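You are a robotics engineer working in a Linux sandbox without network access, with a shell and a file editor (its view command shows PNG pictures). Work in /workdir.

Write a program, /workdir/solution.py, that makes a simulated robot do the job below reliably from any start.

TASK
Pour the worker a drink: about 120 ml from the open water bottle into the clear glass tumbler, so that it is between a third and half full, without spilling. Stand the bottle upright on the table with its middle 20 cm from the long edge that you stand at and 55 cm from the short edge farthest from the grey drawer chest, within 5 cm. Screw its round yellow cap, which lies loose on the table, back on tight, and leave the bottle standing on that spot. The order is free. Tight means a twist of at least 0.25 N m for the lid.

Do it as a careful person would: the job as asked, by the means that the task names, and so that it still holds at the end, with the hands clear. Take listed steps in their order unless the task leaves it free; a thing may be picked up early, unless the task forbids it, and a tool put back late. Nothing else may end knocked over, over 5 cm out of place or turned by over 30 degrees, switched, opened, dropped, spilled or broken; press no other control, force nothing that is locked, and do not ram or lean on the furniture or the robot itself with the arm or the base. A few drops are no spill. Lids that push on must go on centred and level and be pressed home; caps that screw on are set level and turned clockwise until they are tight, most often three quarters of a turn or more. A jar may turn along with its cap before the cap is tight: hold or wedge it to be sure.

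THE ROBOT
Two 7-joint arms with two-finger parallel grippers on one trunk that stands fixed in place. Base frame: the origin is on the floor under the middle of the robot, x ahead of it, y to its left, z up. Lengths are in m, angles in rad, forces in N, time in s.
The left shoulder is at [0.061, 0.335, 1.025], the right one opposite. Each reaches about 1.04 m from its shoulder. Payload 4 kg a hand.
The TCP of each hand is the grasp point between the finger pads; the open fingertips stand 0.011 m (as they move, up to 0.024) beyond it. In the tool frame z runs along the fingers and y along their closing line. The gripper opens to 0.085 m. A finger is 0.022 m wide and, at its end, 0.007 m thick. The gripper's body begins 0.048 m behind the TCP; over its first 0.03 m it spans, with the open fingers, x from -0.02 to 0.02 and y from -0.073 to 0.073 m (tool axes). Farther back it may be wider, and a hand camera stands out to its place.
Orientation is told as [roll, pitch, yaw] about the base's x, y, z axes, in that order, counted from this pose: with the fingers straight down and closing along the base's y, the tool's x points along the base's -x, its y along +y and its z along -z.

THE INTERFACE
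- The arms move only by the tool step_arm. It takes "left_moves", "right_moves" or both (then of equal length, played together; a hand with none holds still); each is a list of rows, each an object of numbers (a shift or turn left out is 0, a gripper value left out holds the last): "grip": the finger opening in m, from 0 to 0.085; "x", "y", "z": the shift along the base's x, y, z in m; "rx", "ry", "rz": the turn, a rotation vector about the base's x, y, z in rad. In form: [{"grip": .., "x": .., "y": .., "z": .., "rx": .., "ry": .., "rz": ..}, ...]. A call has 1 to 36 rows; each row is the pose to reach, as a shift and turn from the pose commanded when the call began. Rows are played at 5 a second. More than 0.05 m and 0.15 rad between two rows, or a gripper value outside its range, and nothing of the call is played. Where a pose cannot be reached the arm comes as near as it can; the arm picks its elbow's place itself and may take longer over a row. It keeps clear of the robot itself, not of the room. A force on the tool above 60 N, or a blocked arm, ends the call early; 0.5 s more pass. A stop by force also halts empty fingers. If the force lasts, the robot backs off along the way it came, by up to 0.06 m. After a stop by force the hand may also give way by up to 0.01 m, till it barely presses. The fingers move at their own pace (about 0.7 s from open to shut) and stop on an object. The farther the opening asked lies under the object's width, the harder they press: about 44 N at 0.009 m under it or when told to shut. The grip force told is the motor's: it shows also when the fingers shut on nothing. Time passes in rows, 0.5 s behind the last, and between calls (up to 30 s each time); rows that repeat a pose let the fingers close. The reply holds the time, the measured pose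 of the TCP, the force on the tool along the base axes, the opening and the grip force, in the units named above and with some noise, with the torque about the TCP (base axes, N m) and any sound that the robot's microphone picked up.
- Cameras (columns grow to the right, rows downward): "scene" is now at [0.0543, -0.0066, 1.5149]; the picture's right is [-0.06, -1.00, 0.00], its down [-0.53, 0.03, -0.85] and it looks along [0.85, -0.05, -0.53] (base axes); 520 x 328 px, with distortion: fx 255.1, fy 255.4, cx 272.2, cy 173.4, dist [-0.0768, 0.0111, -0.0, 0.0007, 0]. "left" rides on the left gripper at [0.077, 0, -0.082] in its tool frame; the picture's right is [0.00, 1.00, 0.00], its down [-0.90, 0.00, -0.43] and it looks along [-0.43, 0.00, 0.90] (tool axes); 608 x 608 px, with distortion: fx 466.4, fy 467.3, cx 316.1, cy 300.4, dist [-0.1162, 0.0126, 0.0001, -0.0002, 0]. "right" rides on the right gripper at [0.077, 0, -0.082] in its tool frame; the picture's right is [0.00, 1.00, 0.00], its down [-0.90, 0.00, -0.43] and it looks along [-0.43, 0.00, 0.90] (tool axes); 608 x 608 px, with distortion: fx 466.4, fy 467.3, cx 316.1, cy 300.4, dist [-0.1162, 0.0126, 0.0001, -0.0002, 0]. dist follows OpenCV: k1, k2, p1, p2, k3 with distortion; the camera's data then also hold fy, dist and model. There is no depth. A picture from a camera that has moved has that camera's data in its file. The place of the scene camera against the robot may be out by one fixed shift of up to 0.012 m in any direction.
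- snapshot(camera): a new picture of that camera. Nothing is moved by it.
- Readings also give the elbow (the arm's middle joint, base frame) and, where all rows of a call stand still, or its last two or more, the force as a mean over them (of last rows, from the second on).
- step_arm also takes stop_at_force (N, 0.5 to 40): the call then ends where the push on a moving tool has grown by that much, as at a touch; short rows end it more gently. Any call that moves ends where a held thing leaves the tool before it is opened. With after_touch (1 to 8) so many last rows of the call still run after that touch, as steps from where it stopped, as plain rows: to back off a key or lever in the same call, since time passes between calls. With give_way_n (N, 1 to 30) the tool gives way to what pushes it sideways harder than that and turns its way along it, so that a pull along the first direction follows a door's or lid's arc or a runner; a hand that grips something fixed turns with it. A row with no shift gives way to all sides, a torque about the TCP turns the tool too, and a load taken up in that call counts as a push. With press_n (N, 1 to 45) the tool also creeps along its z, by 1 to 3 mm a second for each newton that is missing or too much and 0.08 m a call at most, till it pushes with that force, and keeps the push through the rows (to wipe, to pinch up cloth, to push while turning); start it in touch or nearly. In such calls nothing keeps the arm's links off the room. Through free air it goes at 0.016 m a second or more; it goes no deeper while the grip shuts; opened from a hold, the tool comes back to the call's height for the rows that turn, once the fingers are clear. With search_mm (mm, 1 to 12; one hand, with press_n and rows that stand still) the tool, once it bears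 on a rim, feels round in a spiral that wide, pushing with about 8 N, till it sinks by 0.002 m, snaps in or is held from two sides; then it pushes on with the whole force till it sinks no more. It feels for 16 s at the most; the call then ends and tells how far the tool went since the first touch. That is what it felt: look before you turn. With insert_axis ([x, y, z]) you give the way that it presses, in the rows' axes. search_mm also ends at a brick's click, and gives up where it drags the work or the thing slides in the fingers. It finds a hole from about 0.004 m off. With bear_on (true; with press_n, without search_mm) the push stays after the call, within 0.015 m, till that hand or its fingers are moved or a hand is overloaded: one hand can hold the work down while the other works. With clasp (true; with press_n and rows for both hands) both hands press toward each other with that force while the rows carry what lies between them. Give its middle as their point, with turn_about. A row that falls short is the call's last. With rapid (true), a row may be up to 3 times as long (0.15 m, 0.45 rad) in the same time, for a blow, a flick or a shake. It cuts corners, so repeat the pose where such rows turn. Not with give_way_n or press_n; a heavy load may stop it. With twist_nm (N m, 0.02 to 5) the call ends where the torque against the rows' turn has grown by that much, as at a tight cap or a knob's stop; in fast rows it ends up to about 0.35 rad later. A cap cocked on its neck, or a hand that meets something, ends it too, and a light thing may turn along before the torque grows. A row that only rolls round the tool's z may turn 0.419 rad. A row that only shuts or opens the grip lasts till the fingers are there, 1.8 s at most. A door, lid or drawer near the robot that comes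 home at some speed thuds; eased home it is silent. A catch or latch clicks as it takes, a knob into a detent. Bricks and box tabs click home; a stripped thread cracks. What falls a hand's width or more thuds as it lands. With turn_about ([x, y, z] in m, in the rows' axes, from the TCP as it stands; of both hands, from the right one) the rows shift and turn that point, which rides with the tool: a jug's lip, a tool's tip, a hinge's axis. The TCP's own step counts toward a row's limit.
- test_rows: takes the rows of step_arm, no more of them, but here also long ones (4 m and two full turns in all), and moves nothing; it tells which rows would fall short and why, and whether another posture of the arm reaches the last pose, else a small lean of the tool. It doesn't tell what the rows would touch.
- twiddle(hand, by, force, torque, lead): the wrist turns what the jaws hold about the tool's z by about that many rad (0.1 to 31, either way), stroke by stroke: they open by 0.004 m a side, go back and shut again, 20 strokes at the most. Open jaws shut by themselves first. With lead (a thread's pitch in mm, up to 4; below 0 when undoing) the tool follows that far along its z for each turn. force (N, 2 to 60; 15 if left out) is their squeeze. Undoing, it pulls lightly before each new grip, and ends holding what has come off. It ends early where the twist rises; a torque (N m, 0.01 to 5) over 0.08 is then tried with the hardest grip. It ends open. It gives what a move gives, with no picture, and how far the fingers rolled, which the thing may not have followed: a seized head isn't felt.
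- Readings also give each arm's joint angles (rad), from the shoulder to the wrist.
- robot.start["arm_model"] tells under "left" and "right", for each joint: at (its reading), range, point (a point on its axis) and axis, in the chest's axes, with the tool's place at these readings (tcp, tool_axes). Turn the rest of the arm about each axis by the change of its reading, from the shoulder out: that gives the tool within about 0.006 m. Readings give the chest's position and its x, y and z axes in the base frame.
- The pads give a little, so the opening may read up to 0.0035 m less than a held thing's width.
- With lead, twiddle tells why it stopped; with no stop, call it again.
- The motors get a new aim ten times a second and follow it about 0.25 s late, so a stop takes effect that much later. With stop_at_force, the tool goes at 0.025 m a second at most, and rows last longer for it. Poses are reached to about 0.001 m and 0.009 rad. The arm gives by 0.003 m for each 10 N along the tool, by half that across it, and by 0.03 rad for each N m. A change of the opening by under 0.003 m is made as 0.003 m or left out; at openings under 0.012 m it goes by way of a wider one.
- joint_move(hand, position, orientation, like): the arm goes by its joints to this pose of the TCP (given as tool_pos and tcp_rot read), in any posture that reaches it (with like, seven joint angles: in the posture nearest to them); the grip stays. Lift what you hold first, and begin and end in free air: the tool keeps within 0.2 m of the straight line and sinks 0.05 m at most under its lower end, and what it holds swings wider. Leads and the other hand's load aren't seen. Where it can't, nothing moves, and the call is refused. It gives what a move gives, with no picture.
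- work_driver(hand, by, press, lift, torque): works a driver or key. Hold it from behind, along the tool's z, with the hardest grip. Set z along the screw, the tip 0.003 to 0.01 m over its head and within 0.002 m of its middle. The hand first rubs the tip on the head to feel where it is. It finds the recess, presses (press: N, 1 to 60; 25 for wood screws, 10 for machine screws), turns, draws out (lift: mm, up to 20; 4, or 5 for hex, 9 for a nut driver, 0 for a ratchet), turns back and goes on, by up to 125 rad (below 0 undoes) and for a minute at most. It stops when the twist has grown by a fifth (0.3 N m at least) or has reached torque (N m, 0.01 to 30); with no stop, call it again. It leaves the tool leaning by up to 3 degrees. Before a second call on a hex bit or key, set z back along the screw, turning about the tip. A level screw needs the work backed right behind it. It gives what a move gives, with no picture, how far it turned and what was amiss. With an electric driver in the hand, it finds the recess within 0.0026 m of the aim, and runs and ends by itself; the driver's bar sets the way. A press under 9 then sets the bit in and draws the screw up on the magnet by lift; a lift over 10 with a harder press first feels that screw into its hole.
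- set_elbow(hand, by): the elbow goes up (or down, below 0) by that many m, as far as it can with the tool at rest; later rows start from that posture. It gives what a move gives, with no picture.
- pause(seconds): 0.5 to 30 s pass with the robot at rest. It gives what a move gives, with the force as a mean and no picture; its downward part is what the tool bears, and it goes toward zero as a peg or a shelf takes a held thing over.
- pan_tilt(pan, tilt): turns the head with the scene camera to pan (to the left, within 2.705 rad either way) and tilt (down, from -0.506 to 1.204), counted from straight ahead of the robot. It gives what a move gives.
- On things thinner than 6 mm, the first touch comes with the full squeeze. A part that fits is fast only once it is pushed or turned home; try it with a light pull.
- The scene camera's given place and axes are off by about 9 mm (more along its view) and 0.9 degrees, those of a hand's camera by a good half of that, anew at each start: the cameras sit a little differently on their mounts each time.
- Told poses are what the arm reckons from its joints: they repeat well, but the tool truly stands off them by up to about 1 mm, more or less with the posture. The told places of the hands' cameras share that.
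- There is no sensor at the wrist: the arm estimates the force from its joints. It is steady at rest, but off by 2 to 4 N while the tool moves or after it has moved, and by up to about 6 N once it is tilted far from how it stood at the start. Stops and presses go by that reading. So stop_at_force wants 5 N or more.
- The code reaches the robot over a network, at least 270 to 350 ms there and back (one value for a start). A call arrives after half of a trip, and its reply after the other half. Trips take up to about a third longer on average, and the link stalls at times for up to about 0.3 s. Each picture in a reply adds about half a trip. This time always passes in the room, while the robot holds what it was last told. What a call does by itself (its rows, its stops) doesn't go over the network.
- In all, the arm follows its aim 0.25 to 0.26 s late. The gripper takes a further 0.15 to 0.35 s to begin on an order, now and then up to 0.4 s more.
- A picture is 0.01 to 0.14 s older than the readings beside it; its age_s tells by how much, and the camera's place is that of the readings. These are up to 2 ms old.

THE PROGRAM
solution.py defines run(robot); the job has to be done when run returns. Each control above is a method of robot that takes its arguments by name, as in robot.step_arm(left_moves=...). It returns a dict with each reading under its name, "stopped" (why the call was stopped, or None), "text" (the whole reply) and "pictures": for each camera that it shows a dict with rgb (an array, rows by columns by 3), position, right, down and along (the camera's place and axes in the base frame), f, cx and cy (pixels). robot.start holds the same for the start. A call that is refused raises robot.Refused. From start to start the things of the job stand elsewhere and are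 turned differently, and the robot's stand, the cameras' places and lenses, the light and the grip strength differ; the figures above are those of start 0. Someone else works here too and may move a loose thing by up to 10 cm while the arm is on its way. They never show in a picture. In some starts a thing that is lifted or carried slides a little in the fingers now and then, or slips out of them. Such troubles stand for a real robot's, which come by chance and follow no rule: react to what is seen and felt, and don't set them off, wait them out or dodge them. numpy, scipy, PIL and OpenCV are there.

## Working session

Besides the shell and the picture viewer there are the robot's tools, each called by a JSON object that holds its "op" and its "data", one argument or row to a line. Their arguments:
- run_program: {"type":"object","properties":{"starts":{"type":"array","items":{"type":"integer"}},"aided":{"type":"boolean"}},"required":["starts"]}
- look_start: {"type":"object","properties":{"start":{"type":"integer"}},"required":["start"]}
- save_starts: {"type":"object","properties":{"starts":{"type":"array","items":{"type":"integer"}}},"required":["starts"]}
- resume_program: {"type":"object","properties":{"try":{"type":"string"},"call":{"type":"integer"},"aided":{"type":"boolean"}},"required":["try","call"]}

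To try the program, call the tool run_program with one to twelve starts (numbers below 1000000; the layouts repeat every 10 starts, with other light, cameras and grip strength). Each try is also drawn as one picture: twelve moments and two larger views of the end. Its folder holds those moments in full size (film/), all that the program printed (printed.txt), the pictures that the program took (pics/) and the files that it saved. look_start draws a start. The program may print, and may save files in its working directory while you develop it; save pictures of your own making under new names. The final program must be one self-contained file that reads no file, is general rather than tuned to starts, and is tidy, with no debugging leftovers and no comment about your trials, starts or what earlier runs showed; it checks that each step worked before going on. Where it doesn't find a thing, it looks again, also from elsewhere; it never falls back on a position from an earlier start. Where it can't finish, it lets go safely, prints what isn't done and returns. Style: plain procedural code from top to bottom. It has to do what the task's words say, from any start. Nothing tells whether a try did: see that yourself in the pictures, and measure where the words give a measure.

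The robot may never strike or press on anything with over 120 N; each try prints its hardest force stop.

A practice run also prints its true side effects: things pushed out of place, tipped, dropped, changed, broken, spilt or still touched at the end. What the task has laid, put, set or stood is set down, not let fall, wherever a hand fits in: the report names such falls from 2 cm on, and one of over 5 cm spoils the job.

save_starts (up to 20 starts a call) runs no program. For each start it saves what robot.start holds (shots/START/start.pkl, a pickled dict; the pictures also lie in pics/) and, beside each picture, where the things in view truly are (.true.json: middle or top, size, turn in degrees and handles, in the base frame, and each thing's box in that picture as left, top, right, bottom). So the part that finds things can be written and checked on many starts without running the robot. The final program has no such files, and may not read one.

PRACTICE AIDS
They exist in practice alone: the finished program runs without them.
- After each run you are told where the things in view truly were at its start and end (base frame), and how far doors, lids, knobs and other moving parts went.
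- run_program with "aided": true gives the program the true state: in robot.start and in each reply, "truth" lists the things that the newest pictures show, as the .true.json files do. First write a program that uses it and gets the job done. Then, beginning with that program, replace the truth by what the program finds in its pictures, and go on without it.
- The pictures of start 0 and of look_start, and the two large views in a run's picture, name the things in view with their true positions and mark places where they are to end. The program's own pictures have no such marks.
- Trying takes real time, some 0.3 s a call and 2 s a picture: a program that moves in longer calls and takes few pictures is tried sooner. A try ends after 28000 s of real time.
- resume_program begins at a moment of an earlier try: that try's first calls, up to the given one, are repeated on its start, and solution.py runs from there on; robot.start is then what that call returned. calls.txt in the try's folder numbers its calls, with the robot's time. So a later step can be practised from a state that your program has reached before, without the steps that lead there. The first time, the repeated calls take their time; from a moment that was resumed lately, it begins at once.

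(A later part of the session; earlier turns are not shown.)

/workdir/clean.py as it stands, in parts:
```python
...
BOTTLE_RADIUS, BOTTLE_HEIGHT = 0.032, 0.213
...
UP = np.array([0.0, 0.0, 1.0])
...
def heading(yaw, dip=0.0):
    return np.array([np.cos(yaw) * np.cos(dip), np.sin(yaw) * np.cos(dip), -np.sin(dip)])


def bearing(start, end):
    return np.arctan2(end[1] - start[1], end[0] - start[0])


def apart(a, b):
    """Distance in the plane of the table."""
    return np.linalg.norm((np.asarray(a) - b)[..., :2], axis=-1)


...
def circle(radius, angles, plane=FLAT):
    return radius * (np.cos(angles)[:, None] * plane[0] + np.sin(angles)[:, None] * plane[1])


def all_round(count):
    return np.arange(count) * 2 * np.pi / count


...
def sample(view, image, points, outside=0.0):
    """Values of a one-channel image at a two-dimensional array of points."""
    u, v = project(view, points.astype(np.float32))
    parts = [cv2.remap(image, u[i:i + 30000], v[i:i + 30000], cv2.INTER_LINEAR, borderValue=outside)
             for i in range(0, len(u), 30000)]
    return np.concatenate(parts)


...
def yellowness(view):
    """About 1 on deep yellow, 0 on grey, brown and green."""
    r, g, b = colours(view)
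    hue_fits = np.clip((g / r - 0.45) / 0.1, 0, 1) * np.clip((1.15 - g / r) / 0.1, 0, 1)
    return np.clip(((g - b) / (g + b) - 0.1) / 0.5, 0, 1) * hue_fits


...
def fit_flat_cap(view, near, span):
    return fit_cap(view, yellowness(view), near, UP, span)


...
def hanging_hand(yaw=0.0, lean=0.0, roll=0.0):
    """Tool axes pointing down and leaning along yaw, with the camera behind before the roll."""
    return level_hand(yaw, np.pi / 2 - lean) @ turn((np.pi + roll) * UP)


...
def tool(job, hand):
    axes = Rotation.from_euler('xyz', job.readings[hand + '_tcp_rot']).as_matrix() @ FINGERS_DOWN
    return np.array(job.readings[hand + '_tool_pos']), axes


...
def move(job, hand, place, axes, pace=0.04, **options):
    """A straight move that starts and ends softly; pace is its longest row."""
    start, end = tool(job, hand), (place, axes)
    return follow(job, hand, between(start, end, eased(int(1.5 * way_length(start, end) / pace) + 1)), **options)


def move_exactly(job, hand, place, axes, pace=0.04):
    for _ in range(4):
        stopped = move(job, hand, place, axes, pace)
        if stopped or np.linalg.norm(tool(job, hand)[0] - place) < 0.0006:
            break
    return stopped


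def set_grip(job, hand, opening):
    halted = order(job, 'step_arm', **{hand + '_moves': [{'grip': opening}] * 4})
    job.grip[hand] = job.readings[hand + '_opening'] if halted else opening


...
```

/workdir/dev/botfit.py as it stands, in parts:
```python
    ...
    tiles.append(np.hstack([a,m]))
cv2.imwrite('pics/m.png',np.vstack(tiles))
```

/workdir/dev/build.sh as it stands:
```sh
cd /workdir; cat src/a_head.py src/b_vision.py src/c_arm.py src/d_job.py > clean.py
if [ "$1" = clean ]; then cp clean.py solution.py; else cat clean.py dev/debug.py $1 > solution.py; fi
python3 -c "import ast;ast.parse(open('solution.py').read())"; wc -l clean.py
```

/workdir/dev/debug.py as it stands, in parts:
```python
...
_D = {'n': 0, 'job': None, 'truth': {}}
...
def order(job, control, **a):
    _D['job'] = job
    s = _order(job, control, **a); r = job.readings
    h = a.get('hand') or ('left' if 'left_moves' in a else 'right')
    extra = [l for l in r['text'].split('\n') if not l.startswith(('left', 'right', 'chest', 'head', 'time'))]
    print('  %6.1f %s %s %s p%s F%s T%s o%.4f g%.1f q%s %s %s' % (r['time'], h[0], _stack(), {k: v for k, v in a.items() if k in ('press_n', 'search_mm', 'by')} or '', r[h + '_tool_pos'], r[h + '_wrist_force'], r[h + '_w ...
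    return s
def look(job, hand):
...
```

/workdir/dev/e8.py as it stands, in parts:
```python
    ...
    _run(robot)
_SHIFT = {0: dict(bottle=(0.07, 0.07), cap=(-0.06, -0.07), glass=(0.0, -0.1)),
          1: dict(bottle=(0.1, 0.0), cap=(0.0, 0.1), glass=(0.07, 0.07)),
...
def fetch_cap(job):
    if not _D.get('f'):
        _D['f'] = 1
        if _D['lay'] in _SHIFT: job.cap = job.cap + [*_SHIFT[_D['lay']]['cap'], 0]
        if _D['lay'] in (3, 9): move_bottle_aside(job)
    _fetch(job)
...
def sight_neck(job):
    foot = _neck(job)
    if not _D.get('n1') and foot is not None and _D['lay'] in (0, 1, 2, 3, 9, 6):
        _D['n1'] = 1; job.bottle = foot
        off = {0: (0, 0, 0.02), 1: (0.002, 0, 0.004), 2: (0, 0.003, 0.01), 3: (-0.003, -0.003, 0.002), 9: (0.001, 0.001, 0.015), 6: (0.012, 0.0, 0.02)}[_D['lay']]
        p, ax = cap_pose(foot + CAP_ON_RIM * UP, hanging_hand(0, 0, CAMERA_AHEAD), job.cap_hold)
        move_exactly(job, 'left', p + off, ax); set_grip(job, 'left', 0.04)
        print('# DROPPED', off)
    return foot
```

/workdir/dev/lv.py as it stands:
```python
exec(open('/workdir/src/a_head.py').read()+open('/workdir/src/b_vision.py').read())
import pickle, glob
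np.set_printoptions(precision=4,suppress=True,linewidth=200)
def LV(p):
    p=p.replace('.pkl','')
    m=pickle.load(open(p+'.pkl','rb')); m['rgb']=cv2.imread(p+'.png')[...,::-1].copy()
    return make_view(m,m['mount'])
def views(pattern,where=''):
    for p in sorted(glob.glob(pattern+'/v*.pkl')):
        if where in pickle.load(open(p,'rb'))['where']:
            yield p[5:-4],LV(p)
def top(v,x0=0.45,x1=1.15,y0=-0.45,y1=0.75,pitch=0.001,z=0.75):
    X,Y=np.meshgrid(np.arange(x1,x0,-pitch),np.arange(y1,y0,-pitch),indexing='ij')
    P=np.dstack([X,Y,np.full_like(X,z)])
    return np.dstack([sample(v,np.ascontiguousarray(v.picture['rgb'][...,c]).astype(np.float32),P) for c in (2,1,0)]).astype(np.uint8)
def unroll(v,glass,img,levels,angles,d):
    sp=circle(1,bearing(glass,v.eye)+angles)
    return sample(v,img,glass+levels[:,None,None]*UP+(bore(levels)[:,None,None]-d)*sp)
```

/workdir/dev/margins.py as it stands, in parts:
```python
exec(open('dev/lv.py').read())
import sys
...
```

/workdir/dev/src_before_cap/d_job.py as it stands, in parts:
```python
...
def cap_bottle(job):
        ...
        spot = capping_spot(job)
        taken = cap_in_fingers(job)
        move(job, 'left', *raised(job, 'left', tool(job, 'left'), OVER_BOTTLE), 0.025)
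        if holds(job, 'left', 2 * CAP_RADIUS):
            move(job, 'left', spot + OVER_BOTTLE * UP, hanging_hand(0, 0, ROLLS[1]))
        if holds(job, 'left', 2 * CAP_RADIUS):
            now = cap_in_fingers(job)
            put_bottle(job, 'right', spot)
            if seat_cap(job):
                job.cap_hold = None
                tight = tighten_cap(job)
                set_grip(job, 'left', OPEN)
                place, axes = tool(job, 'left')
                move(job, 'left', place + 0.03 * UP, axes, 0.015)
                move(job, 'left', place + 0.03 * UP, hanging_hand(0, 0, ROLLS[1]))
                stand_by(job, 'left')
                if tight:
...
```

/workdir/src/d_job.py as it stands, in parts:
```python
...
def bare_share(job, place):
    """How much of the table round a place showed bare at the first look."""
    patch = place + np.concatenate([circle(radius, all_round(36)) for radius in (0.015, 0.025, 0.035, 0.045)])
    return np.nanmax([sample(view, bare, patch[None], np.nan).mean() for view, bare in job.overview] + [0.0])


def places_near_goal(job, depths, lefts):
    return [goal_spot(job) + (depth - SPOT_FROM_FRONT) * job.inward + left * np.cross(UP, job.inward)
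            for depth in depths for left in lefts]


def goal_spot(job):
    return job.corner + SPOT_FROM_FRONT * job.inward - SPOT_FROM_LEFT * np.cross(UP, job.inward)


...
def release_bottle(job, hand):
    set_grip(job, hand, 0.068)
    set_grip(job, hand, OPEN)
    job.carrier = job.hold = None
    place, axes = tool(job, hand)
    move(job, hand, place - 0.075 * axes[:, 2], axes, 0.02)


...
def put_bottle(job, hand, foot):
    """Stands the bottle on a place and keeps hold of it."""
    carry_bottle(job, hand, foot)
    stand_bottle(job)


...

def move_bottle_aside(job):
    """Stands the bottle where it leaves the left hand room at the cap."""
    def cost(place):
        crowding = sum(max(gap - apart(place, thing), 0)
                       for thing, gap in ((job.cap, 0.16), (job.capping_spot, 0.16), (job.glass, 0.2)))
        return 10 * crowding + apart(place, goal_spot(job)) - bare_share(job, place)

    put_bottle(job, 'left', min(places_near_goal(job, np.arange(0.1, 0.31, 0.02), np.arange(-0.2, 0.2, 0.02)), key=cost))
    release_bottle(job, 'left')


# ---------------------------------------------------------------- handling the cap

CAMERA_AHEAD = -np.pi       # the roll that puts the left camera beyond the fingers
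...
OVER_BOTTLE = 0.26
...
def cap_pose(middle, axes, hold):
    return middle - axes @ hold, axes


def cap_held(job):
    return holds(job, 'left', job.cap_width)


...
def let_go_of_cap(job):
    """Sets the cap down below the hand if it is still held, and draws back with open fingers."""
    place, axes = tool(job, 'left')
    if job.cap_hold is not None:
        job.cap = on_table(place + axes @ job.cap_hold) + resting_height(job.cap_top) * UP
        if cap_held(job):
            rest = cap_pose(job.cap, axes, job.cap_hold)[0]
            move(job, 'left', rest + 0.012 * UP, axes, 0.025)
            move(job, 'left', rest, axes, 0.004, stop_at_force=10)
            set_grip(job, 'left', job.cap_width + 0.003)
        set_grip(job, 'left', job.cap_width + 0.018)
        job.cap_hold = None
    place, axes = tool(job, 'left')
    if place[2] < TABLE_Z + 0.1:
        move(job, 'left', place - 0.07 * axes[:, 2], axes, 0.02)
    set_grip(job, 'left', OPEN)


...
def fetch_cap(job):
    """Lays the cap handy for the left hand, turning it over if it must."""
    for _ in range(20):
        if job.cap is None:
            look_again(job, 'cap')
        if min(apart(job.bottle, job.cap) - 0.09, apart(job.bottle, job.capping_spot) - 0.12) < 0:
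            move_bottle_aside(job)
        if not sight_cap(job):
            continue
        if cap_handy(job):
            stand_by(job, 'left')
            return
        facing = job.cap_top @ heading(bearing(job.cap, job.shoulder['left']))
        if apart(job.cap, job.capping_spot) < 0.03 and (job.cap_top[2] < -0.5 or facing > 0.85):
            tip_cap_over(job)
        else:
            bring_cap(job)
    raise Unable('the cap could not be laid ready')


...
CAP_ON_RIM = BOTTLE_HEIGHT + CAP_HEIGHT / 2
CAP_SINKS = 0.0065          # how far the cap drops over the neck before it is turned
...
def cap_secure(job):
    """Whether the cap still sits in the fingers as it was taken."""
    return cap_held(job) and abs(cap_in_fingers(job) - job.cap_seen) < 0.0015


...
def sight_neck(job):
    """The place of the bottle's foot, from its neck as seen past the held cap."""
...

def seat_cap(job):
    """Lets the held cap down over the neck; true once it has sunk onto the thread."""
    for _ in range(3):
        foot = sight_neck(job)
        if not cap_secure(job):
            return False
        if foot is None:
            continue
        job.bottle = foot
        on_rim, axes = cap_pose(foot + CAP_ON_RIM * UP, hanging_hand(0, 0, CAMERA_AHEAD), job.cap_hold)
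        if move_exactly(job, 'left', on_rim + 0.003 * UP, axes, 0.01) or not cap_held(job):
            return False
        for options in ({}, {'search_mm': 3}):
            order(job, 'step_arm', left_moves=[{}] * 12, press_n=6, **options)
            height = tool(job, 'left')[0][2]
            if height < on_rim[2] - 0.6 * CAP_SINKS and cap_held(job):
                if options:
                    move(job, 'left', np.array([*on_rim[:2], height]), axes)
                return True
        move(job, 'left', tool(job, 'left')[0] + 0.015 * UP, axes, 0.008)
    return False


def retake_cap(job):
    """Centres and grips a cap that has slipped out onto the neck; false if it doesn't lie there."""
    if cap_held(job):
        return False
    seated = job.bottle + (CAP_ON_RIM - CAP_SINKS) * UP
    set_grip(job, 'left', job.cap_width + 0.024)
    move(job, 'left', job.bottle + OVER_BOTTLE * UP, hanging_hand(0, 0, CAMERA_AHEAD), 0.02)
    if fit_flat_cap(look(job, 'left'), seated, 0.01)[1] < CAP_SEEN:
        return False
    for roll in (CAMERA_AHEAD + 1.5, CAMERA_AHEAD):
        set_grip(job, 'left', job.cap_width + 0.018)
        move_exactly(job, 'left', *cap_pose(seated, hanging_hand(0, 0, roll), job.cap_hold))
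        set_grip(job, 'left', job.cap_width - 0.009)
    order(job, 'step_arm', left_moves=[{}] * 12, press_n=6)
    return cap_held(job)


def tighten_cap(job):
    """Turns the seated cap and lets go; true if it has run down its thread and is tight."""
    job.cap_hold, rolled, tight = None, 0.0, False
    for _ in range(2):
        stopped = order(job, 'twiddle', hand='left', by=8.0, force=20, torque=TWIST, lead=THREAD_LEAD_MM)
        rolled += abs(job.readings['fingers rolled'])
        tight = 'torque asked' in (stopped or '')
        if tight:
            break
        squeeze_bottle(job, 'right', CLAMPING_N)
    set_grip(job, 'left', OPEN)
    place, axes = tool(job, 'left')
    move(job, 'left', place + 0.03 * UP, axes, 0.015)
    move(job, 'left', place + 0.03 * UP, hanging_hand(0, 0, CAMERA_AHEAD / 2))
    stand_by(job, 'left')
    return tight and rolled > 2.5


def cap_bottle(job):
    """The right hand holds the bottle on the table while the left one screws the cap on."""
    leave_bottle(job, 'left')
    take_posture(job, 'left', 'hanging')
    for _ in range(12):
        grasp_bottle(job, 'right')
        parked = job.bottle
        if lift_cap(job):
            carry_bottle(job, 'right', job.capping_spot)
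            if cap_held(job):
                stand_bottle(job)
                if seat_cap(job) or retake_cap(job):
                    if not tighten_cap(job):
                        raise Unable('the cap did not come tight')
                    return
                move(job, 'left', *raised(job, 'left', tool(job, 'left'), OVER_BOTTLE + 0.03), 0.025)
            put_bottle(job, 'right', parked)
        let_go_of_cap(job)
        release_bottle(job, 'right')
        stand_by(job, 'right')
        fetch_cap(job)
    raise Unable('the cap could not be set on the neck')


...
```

View /workdir/runs/020_start32/film.png

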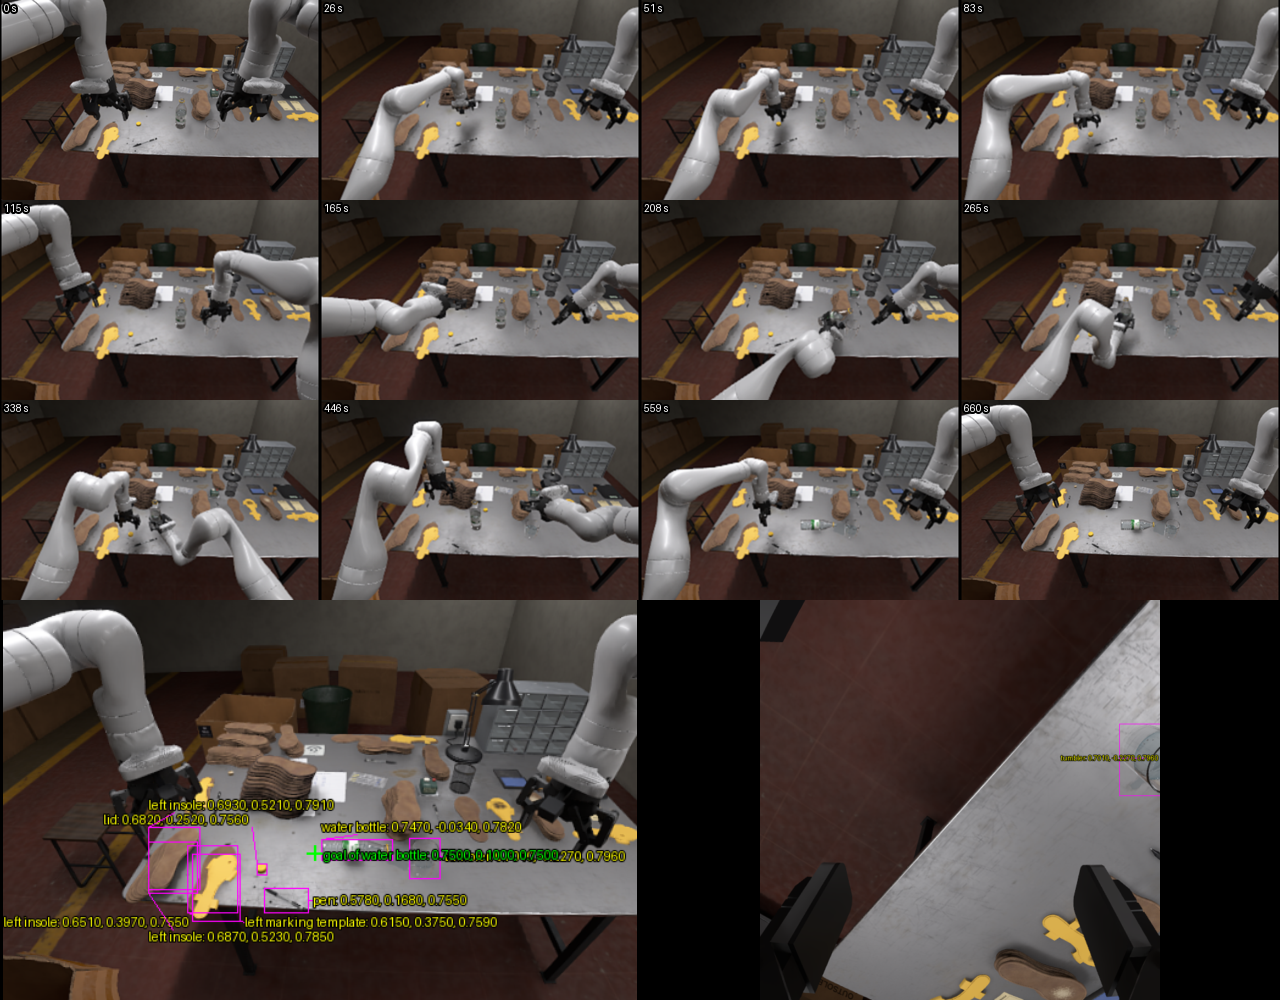

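```bash
cd /workdir; awk '/LOOK v092/,/LOOK v098/' runs/020_start32/log.txt | sed -E 's/cap_bottle\/fetch_cap\///; s/ T-?[0-9.]+ / /' | grep -v "find_\|hollow" | cut -c1-230; cat > dev/t2.py <<'E'
exec(open('dev/lv.py').read())
T=[]
for r in (0,41,32,29,23,16):
    p,v=next(views('runs/020_start%d'%r,'retake_cap')); a=np.ascontiguousarray(v.picture['rgb'][:,:,::-1]); b=v.picture['state']['bottle']
    q=fit_flat_cap(v,b+0.213*UP,0.01)[1]
    y=yellowness(v); share=sample(v,y,(b+0.215*UP+np.concatenate([circle(rr,all_round(24)) for rr in (0.002,0.004,0.006)]))[None]).mean()
    cv2.putText(a,'%d q%.2f y%.2f'%(r,q,share),(5,20),0,0.7,(0,0,255),2); T.append(a)
cv2.imwrite('pics/m.png',np.vstack([np.hstack(T[:3]),np.hstack(T[3:])]))
E
python3 dev/t2.py
```

```text
LOOK v092 right fetch_cap/look_again/look_round tilt 0.0 [('w', [0.752, 0.103, 0.856], 0, -162.0), ('t', [0.701, -0.227, 0.796], 0, -118.0)]
   493.8 r fetch_cap/look_again/look_round/stand_by/travel/move  p[0.4598, -0.3604, 1.1203] F[-0.9, -0.7, 0.2] o0.0848 g0.0 q[-0.1, 0.2, -0.0, 1.4, 0.0, 1.5, 2.3]  
   499.4 l fetch_cap/sight_cap/look_from_three_sides/travel/move  p[0.8112, 0.0871, 0.9872] F[-3.6, -1.0, 4.5] o0.0851 g0.1 q[0.2, 1.0, -0.4, 0.7, 0.3, 1.1, 1.3]  
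   500.4 l fetch_cap/sight_cap/look_from_three_sides/move  p[0.8105, 0.0878, 0.9842] F[-3.9, -2.4, 7.0] o0.0844 g0.0 q[0.2, 1.0, -0.4, 0.7, 0.3, 1.1, 1.3]  
LOOK v093 left fetch_cap/sight_cap/look_from_three_sides tilt 0.0 [('w', [0.771, 0.091, 0.858], 12, -162.0), ('t', [0.701, -0.227, 0.796], 0, -118.0), ('l', [0.912, 0.054, 0.756], 0, 93.0)]
   505.2 l fetch_cap/sight_cap/look_from_three_sides/move  p[0.8099, 0.0896, 0.9739] F[-3.0, -1.7, -0.5] o0.0851 g0.0 q[0.2, 1.0, -0.6, 0.7, 0.6, 1.1, 2.6]  
LOOK v094 left fetch_cap/sight_cap/look_from_three_sides tilt 0.0 [('w', [0.78, 0.118, 0.859], 16, -170.0), ('t', [0.701, -0.227, 0.796], 0, -118.0), ('l', [0.912, 0.054, 0.756], 0, 93.0)]
   512.9 l fetch_cap/sight_cap/look_from_three_sides/move  p[0.8105, 0.0888, 0.9805] F[-1.8, -1.4, -2.1] o0.0851 g0.0 q[0.3, 0.9, -0.1, 0.7, 0.1, 1.1, -0.0]  
LOOK v095 left fetch_cap/sight_cap/look_from_three_sides tilt 0.0 [('w', [0.747, -0.034, 0.782], 90, -177.0), ('t', [0.701, -0.227, 0.796], 0, -118.0), ('l', [0.912, 0.054, 0.756], 0, 93.0)]
    = triangulate [0.9105 0.0542 0.7572]  
    = calibrate [0.911  0.0541 0.7565] ('mount', array([ 2.1035, -2.1695,  4.4774,  1.3014, -1.5954, -1.1998])) 
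# sight_cap True cap [0.911  0.0541 0.7565] top [0. 0. 1.] hold None
   515.8 l fetch_cap/bring_cap/pick_cap/set_grip  p[0.8107, 0.0882, 0.9811] F[-3.6, -0.3, -2.9] o0.0504 g0.0 q[0.3, 0.9, -0.1, 0.7, 0.1, 1.1, -0.0]  
   518.6 l fetch_cap/bring_cap/pick_cap/travel/move  p[0.8745, 0.1028, 0.9601] F[-3.5, -3.7, -2.8] o0.0504 g0.2 q[-0.2, 1.1, -0.7, 0.8, -0.0, 0.7, 1.0]  
   520.6 l fetch_cap/bring_cap/pick_cap/travel/move  p[0.8741, 0.1016, 0.8131] F[-3.1, -3.6, -1.2] o0.0504 g0.1 q[-0.2, 1.4, -0.8, 0.8, -0.0, 0.5, 1.1]  
   521.8 l fetch_cap/bring_cap/pick_cap/move  p[0.8885, 0.0838, 0.7945] F[-4.4, -2.4, -3.6] o0.0504 g0.0 q[-0.1, 1.4, -0.8, 0.7, -0.0, 0.5, 1.1]  
LOOK v096 left fetch_cap/bring_cap/pick_cap tilt 0.0 [('w', [0.747, -0.034, 0.782], 90, -177.0), ('t', [0.701, -0.227, 0.796], 0, -118.0), ('l', [0.912, 0.054, 0.756], 0, 93.0)]
   525.0 l fetch_cap/bring_cap/pick_cap/move  p[0.9031, 0.0644, 0.7754] F[-3.9, -2.1, -2.9] o0.0504 g0.0 q[-0.1, 1.5, -0.8, 0.6, -0.0, 0.6, 1.1]  
   526.2 l fetch_cap/bring_cap/pick_cap/move_exactly/move  p[0.9029, 0.0656, 0.7761] F[-3.3, -3.5, -2.6] o0.0504 g0.0 q[-0.1, 1.5, -0.8, 0.6, -0.0, 0.6, 1.1]  
   527.4 l fetch_cap/bring_cap/pick_cap/move_exactly/move  p[0.9025, 0.0639, 0.7758] F[-2.9, -2.8, -3.3] o0.0504 g0.0 q[-0.1, 1.5, -0.8, 0.6, -0.0, 0.6, 1.1]  
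   528.4 l fetch_cap/bring_cap/pick_cap/move_exactly/move  p[0.9024, 0.0651, 0.7754] F[-2.6, -4.2, -4.0] o0.0504 g0.1 q[-0.1, 1.5, -0.8, 0.6, -0.0, 0.6, 1.1]  
   530.6 l fetch_cap/bring_cap/pick_cap/set_grip  p[0.9024, 0.0652, 0.7753] F[-2.6, -4.2, -3.8] o0.0317 g36.5 q[-0.1, 1.5, -0.8, 0.6, -0.0, 0.6, 1.1]  
   532.4 l fetch_cap/bring_cap/pick_cap/move  p[0.9028, 0.066, 0.8008] F[-3.9, -2.9, -5.8] o0.0317 g36.1 q[-0.1, 1.4, -0.8, 0.6, -0.0, 0.6, 1.1]  
# pick_cap True cap [0.911  0.0541 0.7565] top [0. 0. 1.] hold [-0.006  -0.      0.0227]
   535.5 l fetch_cap/bring_cap/carry_cap_low/travel/move  p[0.9022, 0.0651, 1.0195] F[-4.3, -3.9, -3.9] o0.0317 g35.6 q[0.0, 1.2, -0.7, 0.4, -0.0, 1.0, 0.9]  
   539.5 l fetch_cap/bring_cap/carry_cap_low/travel/move  p[0.6665, 0.255, 1.0202] F[-4.0, -3.2, -3.0] o0.0317 g36.1 q[0.0, 0.3, -0.1, 2.0, -0.3, -0.1, 0.3]  
   542.5 l fetch_cap/bring_cap/carry_cap_low/travel/move  p[0.6668, 0.2541, 0.808] F[-4.6, -2.2, -1.8] o0.0317 g36.3 q[-0.1, 0.8, -0.2, 2.1, -0.1, -0.7, 0.2]  
   543.7 l fetch_cap/bring_cap/let_go_of_cap/move  p[0.6668, 0.2542, 0.7874] F[-3.7, -2.5, -2.2] o0.0317 g35.7 q[-0.1, 0.9, -0.2, 2.1, -0.1, -0.8, 0.2]  
   545.6 l fetch_cap/bring_cap/let_go_of_cap/move  p[0.6671, 0.2545, 0.7754] F[-4.8, -2.4, -1.3] o0.0317 g35.7 q[-0.0, 0.9, -0.2, 2.1, -0.1, -0.8, 0.2]  
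   547.6 l fetch_cap/bring_cap/let_go_of_cap/set_grip  p[0.6671, 0.2544, 0.7755] F[-4.7, -2.3, -1.1] o0.0356 g0.0 q[-0.0, 0.9, -0.2, 2.1, -0.1, -0.8, 0.2]  
   549.6 l fetch_cap/bring_cap/let_go_of_cap/set_grip  p[0.6671, 0.2545, 0.7756] F[-4.6, -2.3, -1.0] o0.0504 g0.0 q[-0.0, 0.9, -0.2, 2.1, -0.1, -0.8, 0.2]  
   551.6 l fetch_cap/bring_cap/let_go_of_cap/move  p[0.6127, 0.2616, 0.82] F[-3.8, -2.6, -2.1] o0.0504 g0.0 q[-0.1, 0.8, -0.2, 2.3, -0.1, -0.8, 0.2]  
   553.8 l fetch_cap/bring_cap/let_go_of_cap/set_grip  p[0.6128, 0.2614, 0.8197] F[-3.7, -2.6, -2.2] o0.0851 g0.0 q[-0.1, 0.8, -0.2, 2.3, -0.1, -0.8, 0.2]  
# bring_cap None cap [0.6807 0.2522 0.7565] top [0.0011 0.0005 1.    ] hold None
   558.5 l fetch_cap/sight_cap/look_from_three_sides/travel/move  p[0.6799, 0.2523, 0.8863] F[-1.0, -1.8, -0.6] o0.0851 g0.1 q[-0.1, 1.0, -0.6, 1.0, 0.5, 1.3, 1.2]  
   560.0 l fetch_cap/sight_cap/look_from_three_sides/move  p[0.6811, 0.2519, 0.8258] F[-0.3, 0.3, 0.7] o0.0851 g0.1 q[-0.1, 1.0, -0.6, 1.0, 0.6, 1.2, 1.1]  
LOOK v097 left fetch_cap/sight_cap/look_from_three_sides tilt 0.0 [('w', [0.747, -0.034, 0.782], 90, -177.0), ('t', [0.701, -0.227, 0.796], 0, -118.0), ('l', [0.682, 0.252, 0.756], 0, 138.0)]
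   564.8 l fetch_cap/sight_cap/look_from_three_sides/move  p[0.681, 0.2527, 0.8271] F[0.2, -0.9, -0.3] o0.0851 g0.1 q[-0.2, 1.1, -0.9, 1.0, 0.8, 1.3, 2.4]  
LOOK v098 left fetch_cap/sight_cap/look_from_three_sides tilt 0.0 [('w', [0.747, -0.034, 0.782], 90, -177.0), ('t', [0.701, -0.227, 0.796], 0, -118.0), ('l', [0.682, 0.252, 0.756], 0, 138.0)]
```

View /workdir/pics/m.png

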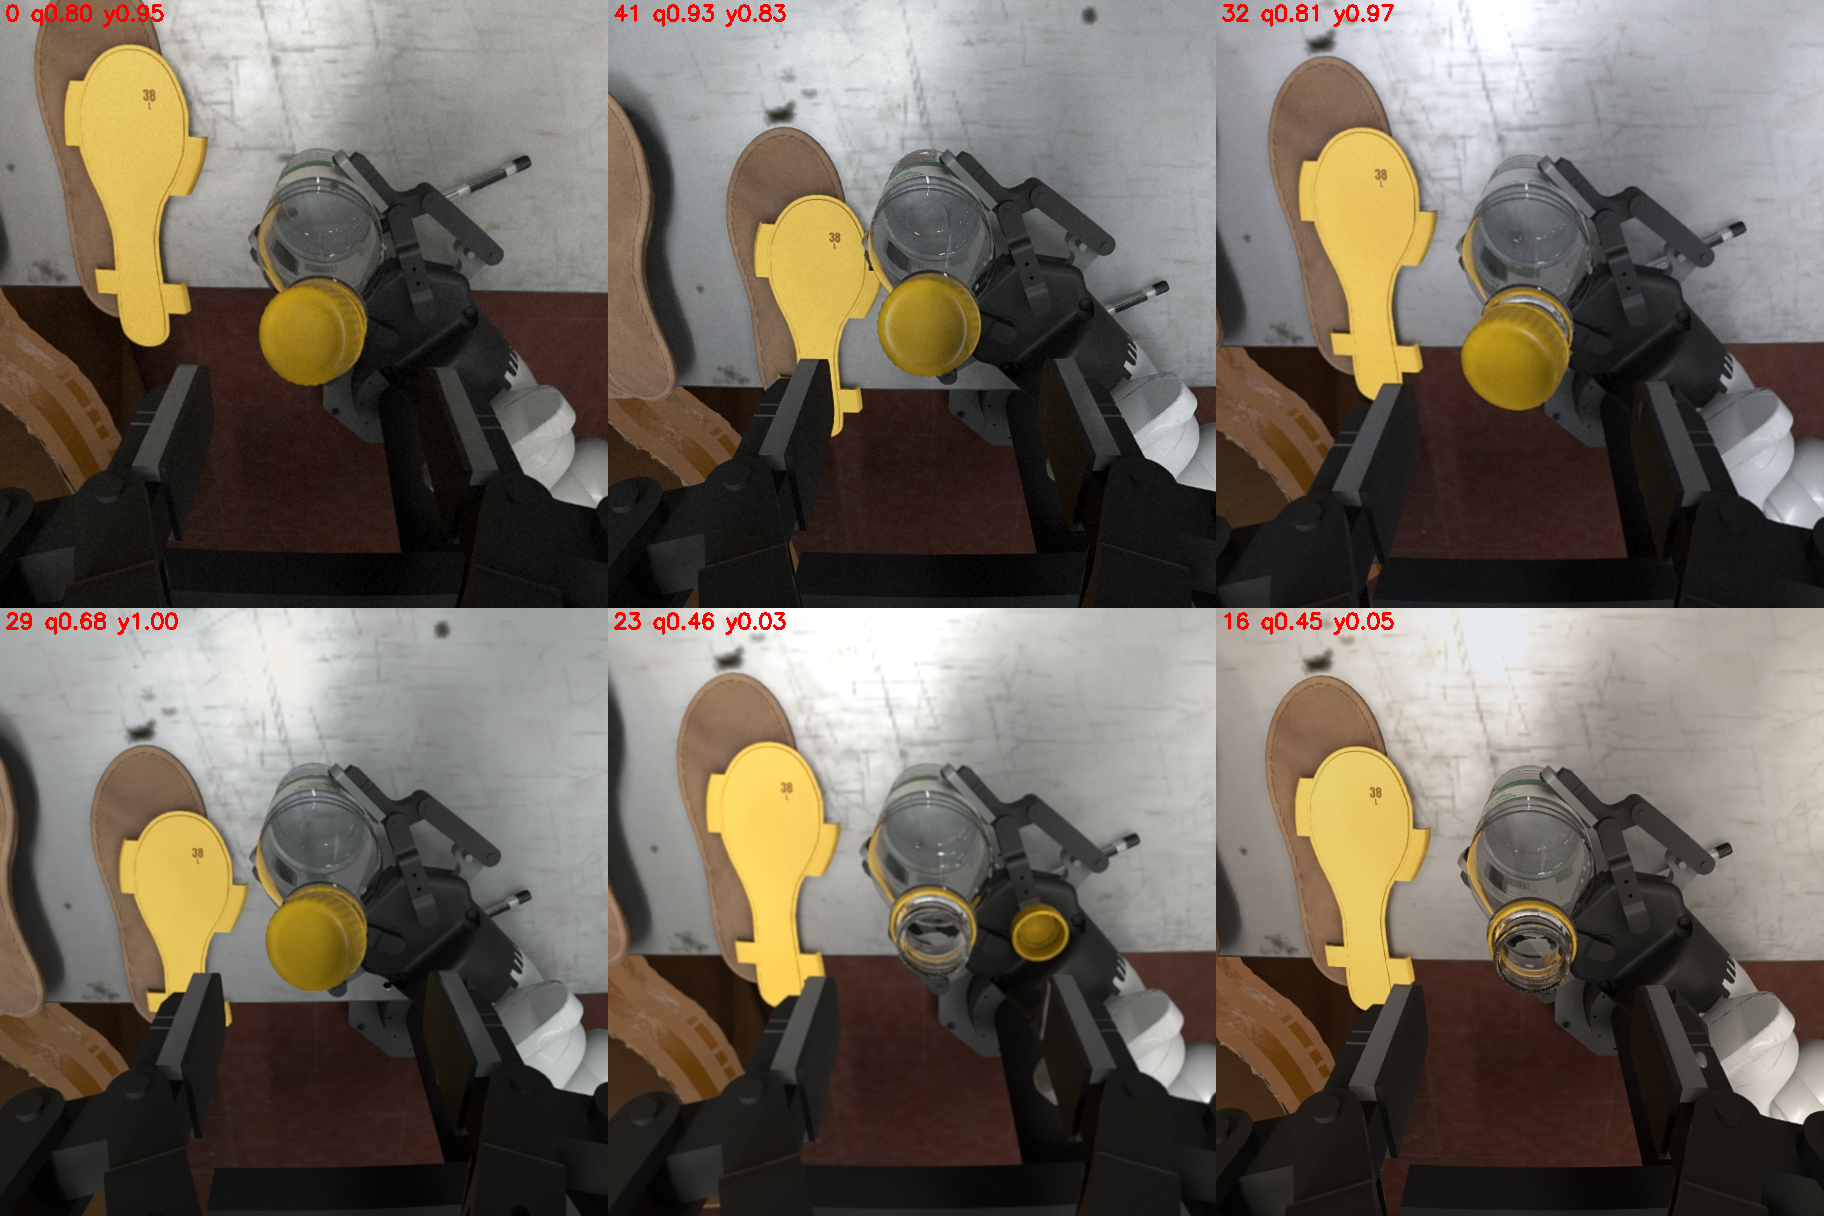

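```bash
cd /workdir; python3 - <<'E'
def sub(path, a, b):
    s=open(path).read(); assert s.count(a)==1, (path, a, s.count(a)); open(path,'w').write(s.replace(a,b))
D='src/d_job.py'
s=open(D).read()
a=s.index("def move_bottle_aside"); b=s.index("# ---------------------------------------------------------------- handling the cap")
s=s[:a]+'''def room_for_cap(job, foot):
    """How far a bottle there stays from the left hand's way to the cap and from the capping spot."""
    way = job.cap + np.linspace(0, 0.25, 11)[:, None] * heading(bearing(job.cap, job.shoulder['left']))
    return min(apart(foot, way).min() + 0.02, apart(foot, job.capping_spot))


def move_bottle_aside(job):
    def cost(place):
        crowding = max(0.17 - room_for_cap(job, place), 0) + max(0.17 - apart(place, job.glass), 0)
        return 10 * crowding + apart(place, goal_spot(job)) - bare_share(job, place)

    places = places_near_goal(job, np.arange(0.1, 0.31, 0.02), np.arange(-0.2, 0.2, 0.02))
    put_bottle(job, 'left', min(places, key=cost))
    release_bottle(job, 'left')


'''+s[b:]
a=s.index("def seat_cap"); b=s.index("def tighten_cap")
s=s[:a]+'''def press_cap_on(job):
    """Presses the held cap onto the neck, feeling round if need be; true once it has sunk onto the thread."""
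    on_rim, axes = cap_pose(job.bottle + CAP_ON_RIM * UP, hanging_hand(0, 0, CAMERA_AHEAD), job.cap_hold)

    def sinks(**options):
        order(job, 'step_arm', left_moves=[{}] * 12, press_n=6, **options)
        return tool(job, 'left')[0][2] < on_rim[2] - 0.6 * CAP_SINKS

    if not sinks() and cap_held(job) and sinks(search_mm=3):
        move(job, 'left', np.array([*on_rim[:2], tool(job, 'left')[0][2]]), axes)
    return cap_held(job) and tool(job, 'left')[0][2] < on_rim[2] - 0.6 * CAP_SINKS


def retake_cap(job):
    """Centres and grips a cap that has slipped out onto the neck; false if it doesn't lie there."""
    set_grip(job, 'left', job.cap_width + 0.024)
    move(job, 'left', job.bottle + OVER_BOTTLE * UP, hanging_hand(0, 0, CAMERA_AHEAD), 0.02)
    view = look(job, 'left')
    mouth = job.bottle + BOTTLE_HEIGHT * UP + circle(0.004, all_round(24))
    if sample(view, yellowness(view), mouth[None]).mean() < 0.5:
        return False
    seated = job.bottle + (CAP_ON_RIM - CAP_SINKS) * UP
    for roll in (0.75, 1.5, 0):
        set_grip(job, 'left', job.cap_width + 0.018)
        move_exactly(job, 'left', *cap_pose(seated, hanging_hand(0, 0, CAMERA_AHEAD + roll), job.cap_hold))
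        set_grip(job, 'left', job.cap_width + 0.002)
    set_grip(job, 'left', job.cap_width - 0.009)
    return cap_held(job)


def seat_cap(job):
    """Lets the held cap down over the neck; true once it sits on the thread."""
    for _ in range(3):
        foot = sight_neck(job)
        if not cap_secure(job):
            break
        if foot is None:
            continue
        job.bottle = foot
        above = cap_pose(foot + (CAP_ON_RIM + 0.003) * UP, hanging_hand(0, 0, CAMERA_AHEAD), job.cap_hold)
        move_exactly(job, 'left', *above, 0.01)
        if cap_held(job) and press_cap_on(job):
            return True
        move(job, 'left', above[0] + 0.012 * UP, above[1], 0.008)
    return not cap_held(job) and retake_cap(job) and press_cap_on(job)


'''+s[b:]
open(D,'w').write(s)
sub(D,"if seat_cap(job) or retake_cap(job):","if seat_cap(job):")
sub(D,"        if min(apart(job.bottle, job.cap) - 0.09, apart(job.bottle, job.capping_spot) - 0.12) < 0:","        if room_for_cap(job, job.bottle) < 0.12:")
sub(D,'''    def sinks(**options):
        order(job, 'step_arm', left_moves=[{}] * 12, press_n=6, **options)
        return tool(job, 'left')[0][2] < on_rim[2] - 0.6 * CAP_SINKS

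    if not sinks() and cap_held(job) and sinks(search_mm=3):
        move(job, 'left', np.array([*on_rim[:2], tool(job, 'left')[0][2]]), axes)
    return cap_held(job) and tool(job, 'left')[0][2] < on_rim[2] - 0.6 * CAP_SINKS
''','''    for options in ({}, {'search_mm': 3}):
        order(job, 'step_arm', left_moves=[{}] * 12, press_n=6, **options)
        height = tool(job, 'left')[0][2]
        if not cap_held(job):
            break
        if height < on_rim[2] - 0.6 * CAP_SINKS:
            if options:
                move(job, 'left', np.array([*on_rim[:2], height]), axes)
            return True
    return False
''')
sub(D,"job.cap_hold)\n\n    for options","job.cap_hold)\n    for options")
sub('dev/e8.py',"if _D['lay'] in (3, 9): move_bottle_aside(job)","pass")
sub('dev/e8.py',"_SHIFT = {0","_SHIFT = {}\n_OLD = {0")
sub('dev/e8.py',"3: (-0.003, -0.003, 0.002)","3: (-0.002, -0.002, 0.004)")
sub('dev/e8.py',"6: (0.012, 0.0, 0.02)","6: (0.008, -0.008, 0.02)")
E
sh dev/build.sh dev/e8.py
```

```text
1408 clean.py
```

{"op": "run_program", "data": {
  "starts": [0,41,32,23,29,16],
  "aided": true
}}

```text
start 0: the program ran to its end; ended at 673 s after 339 calls; force stops 0; side effects: none; picture: runs/021_start0/film.png
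truly, at the start (base frame, m): water bottle middle [0.803, -0.036, 0.856], turned 128.0 degrees; tumbler middle [0.714, -0.185, 0.796], turned -122.0 degrees; table marking spot top [0.85, 0.23, 0.75], turned -90.0 degrees
truly, at the end (base frame, m): water bottle middle [0.789, 0.098, 0.856], turned 75.0 degrees; tumbler middle [0.714, -0.185, 0.796], turned -122.0 degrees; table marking spot top [0.85, 0.23, 0.75], turned -90.0 degrees; lid middle [0.789, 0.098, 0.96], turned -72.0 degrees; left marking template middle [0.665, 0.375, 0.759], turned -5.0 degrees; left insole middle [0.701, 0.397, 0.755], turned -3.0 degrees; pen middle [0.674, 0.158, 0.755], turned -63.0 degrees
Done: about 118 ml poured, the cap is tight and the bottle is on its spot.

start 41: the program ran to its end; ended at 808 s after 399 calls; force stops 0; side effects: none; picture: runs/021_start41/film.png
truly, at the start (base frame, m): water bottle middle [0.715, 0.009, 0.856], turned 100.0 degrees; tumbler middle [0.655, -0.247, 0.796], turned 76.0 degrees; table marking spot top [0.75, 0.23, 0.75], turned -90.0 degrees; pen middle [0.574, 0.158, 0.755], turned -63.0 degrees; left marking template middle [0.565, 0.375, 0.759], turned -5.0 degrees
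truly, at the end (base frame, m): water bottle middle [0.694, 0.103, 0.856], turned 107.0 degrees; tumbler middle [0.655, -0.247, 0.796], turned 76.0 degrees; table marking spot top [0.75, 0.23, 0.75], turned -90.0 degrees; lid middle [0.694, 0.103, 0.96], turned -4.0 degrees; left marking template middle [0.565, 0.375, 0.759], turned -5.0 degrees; left insole middle [0.601, 0.397, 0.755], turned -3.0 degrees; pen middle [0.574, 0.158, 0.755], turned -63.0 degrees; marked left insole middle [0.889, -0.203, 0.818], turned 177.0 degrees; marked left insole middle [0.895, -0.206, 0.824], turned 176.0 degrees; left insole middle [0.643, 0.521, 0.791], turned 0.0 degrees; marked left insole middle [0.882, -0.196, 0.805], turned -179.0 degrees; left insole middle [0.637, 0.523, 0.785], turned 0.0 degrees; marked left insole middle [0.895, -0.201, 0.812], turned 177.0 degrees; left insole middle [0.636, 0.539, 0.78], turned -2.0 degrees; marked left insole middle [0.896, -0.193, 0.799], turned -180.0 degrees; marked left insole middle [0.891, -0.191, 0.793], turned -179.0 degrees
Done: about 123 ml poured, the cap is tight and the bottle is on its spot.

start 32: the program ran to its end; ended at 456 s after 251 calls; force stops 0; side effects: none; picture: runs/021_start32/film.png
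truly, at the start (base frame, m): water bottle middle [0.771, -0.048, 0.856], turned -174.0 degrees; tumbler middle [0.701, -0.227, 0.796], turned -118.0 degrees; table marking spot top [0.8, 0.23, 0.75], turned -90.0 degrees
truly, at the end (base frame, m): water bottle middle [0.75, 0.102, 0.856], turned -164.0 degrees; tumbler middle [0.701, -0.227, 0.796], turned -118.0 degrees; table marking spot top [0.8, 0.23, 0.75], turned -90.0 degrees; lid middle [0.75, 0.102, 0.96], turned 5.0 degrees; left marking template middle [0.615, 0.375, 0.759], turned -5.0 degrees; left insole middle [0.651, 0.397, 0.755], turned -3.0 degrees; pen middle [0.624, 0.158, 0.755], turned -63.0 degrees; left insole middle [0.693, 0.521, 0.791], turned 0.0 degrees; left insole middle [0.687, 0.523, 0.785], turned 0.0 degrees
Done: about 125 ml poured, the cap is tight and the bottle is on its spot.

start 23: the program ran to its end; ended at 493 s after 271 calls; force stops 0; side effects: bottle/cap on the floor; picture: runs/021_start23/film.png
truly, at the start (base frame, m): water bottle middle [0.772, -0.044, 0.856], turned 133.0 degrees; tumbler middle [0.708, -0.262, 0.796], turned -158.0 degrees; table marking spot top [0.8, 0.23, 0.75], turned -90.0 degrees
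truly, at the end (base frame, m): water bottle middle [0.756, 0.102, 0.856], turned 144.0 degrees; tumbler middle [0.708, -0.262, 0.796], turned -158.0 degrees; table marking spot top [0.8, 0.23, 0.75], turned -90.0 degrees; left marking template middle [0.615, 0.375, 0.759], turned -5.0 degrees; left insole middle [0.651, 0.397, 0.755], turned -3.0 degrees; pen middle [0.624, 0.158, 0.755], turned -63.0 degrees; left insole middle [0.693, 0.521, 0.791], turned 0.0 degrees; left insole middle [0.687, 0.523, 0.785], turned 0.0 degrees
Not done: screw the cap on, stand the bottle on its spot (not found: cap).

start 29: the program ran to its end; ended at 900 s after 437 calls; force stops 0; side effects: bottle/cap is still touched; picture: runs/021_start29/film.png
truly, at the start (base frame, m): water bottle middle [0.714, 0.015, 0.856], turned 69.0 degrees; tumbler middle [0.615, -0.17, 0.796], turned -35.0 degrees; table marking spot top [0.75, 0.28, 0.75], turned -90.0 degrees; pen middle [0.574, 0.208, 0.755], turned -63.0 degrees
truly, at the end (base frame, m): water bottle middle [0.629, 0.032, 0.856], turned 90.0 degrees; tumbler middle [0.615, -0.17, 0.796], turned -35.0 degrees; table marking spot top [0.75, 0.28, 0.75], turned -90.0 degrees; lid middle [0.55, 0.223, 1.138], turned -177.0 degrees; pen middle [0.574, 0.208, 0.755], turned -63.0 degrees; left marking template middle [0.565, 0.425, 0.759], turned -5.0 degrees
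Not done: screw the cap on, stand the bottle on its spot (the bottle could not be grasped).

start 16: the program ran to its end; ended at 854 s after 431 calls; force stops 0; side effects: none; picture: runs/021_start16/film.png
truly, at the start (base frame, m): water bottle middle [0.765, 0.019, 0.856], turned 100.0 degrees; tumbler middle [0.68, -0.129, 0.796], turned -80.0 degrees; table marking spot top [0.8, 0.28, 0.75], turned -90.0 degrees; pen middle [0.624, 0.208, 0.755], turned -63.0 degrees
truly, at the end (base frame, m): water bottle middle [0.749, 0.144, 0.856], turned 109.0 degrees; tumbler middle [0.68, -0.129, 0.796], turned -80.0 degrees; table marking spot top [0.8, 0.28, 0.75], turned -90.0 degrees; lid middle [0.749, 0.144, 0.96], turned 134.0 degrees; left marking template middle [0.615, 0.425, 0.759], turned -5.0 degrees; pen middle [0.624, 0.208, 0.755], turned -63.0 degrees; left insole middle [0.651, 0.447, 0.755], turned -3.0 degrees
Done: about 120 ml poured, the cap is tight and the bottle is on its spot.
```

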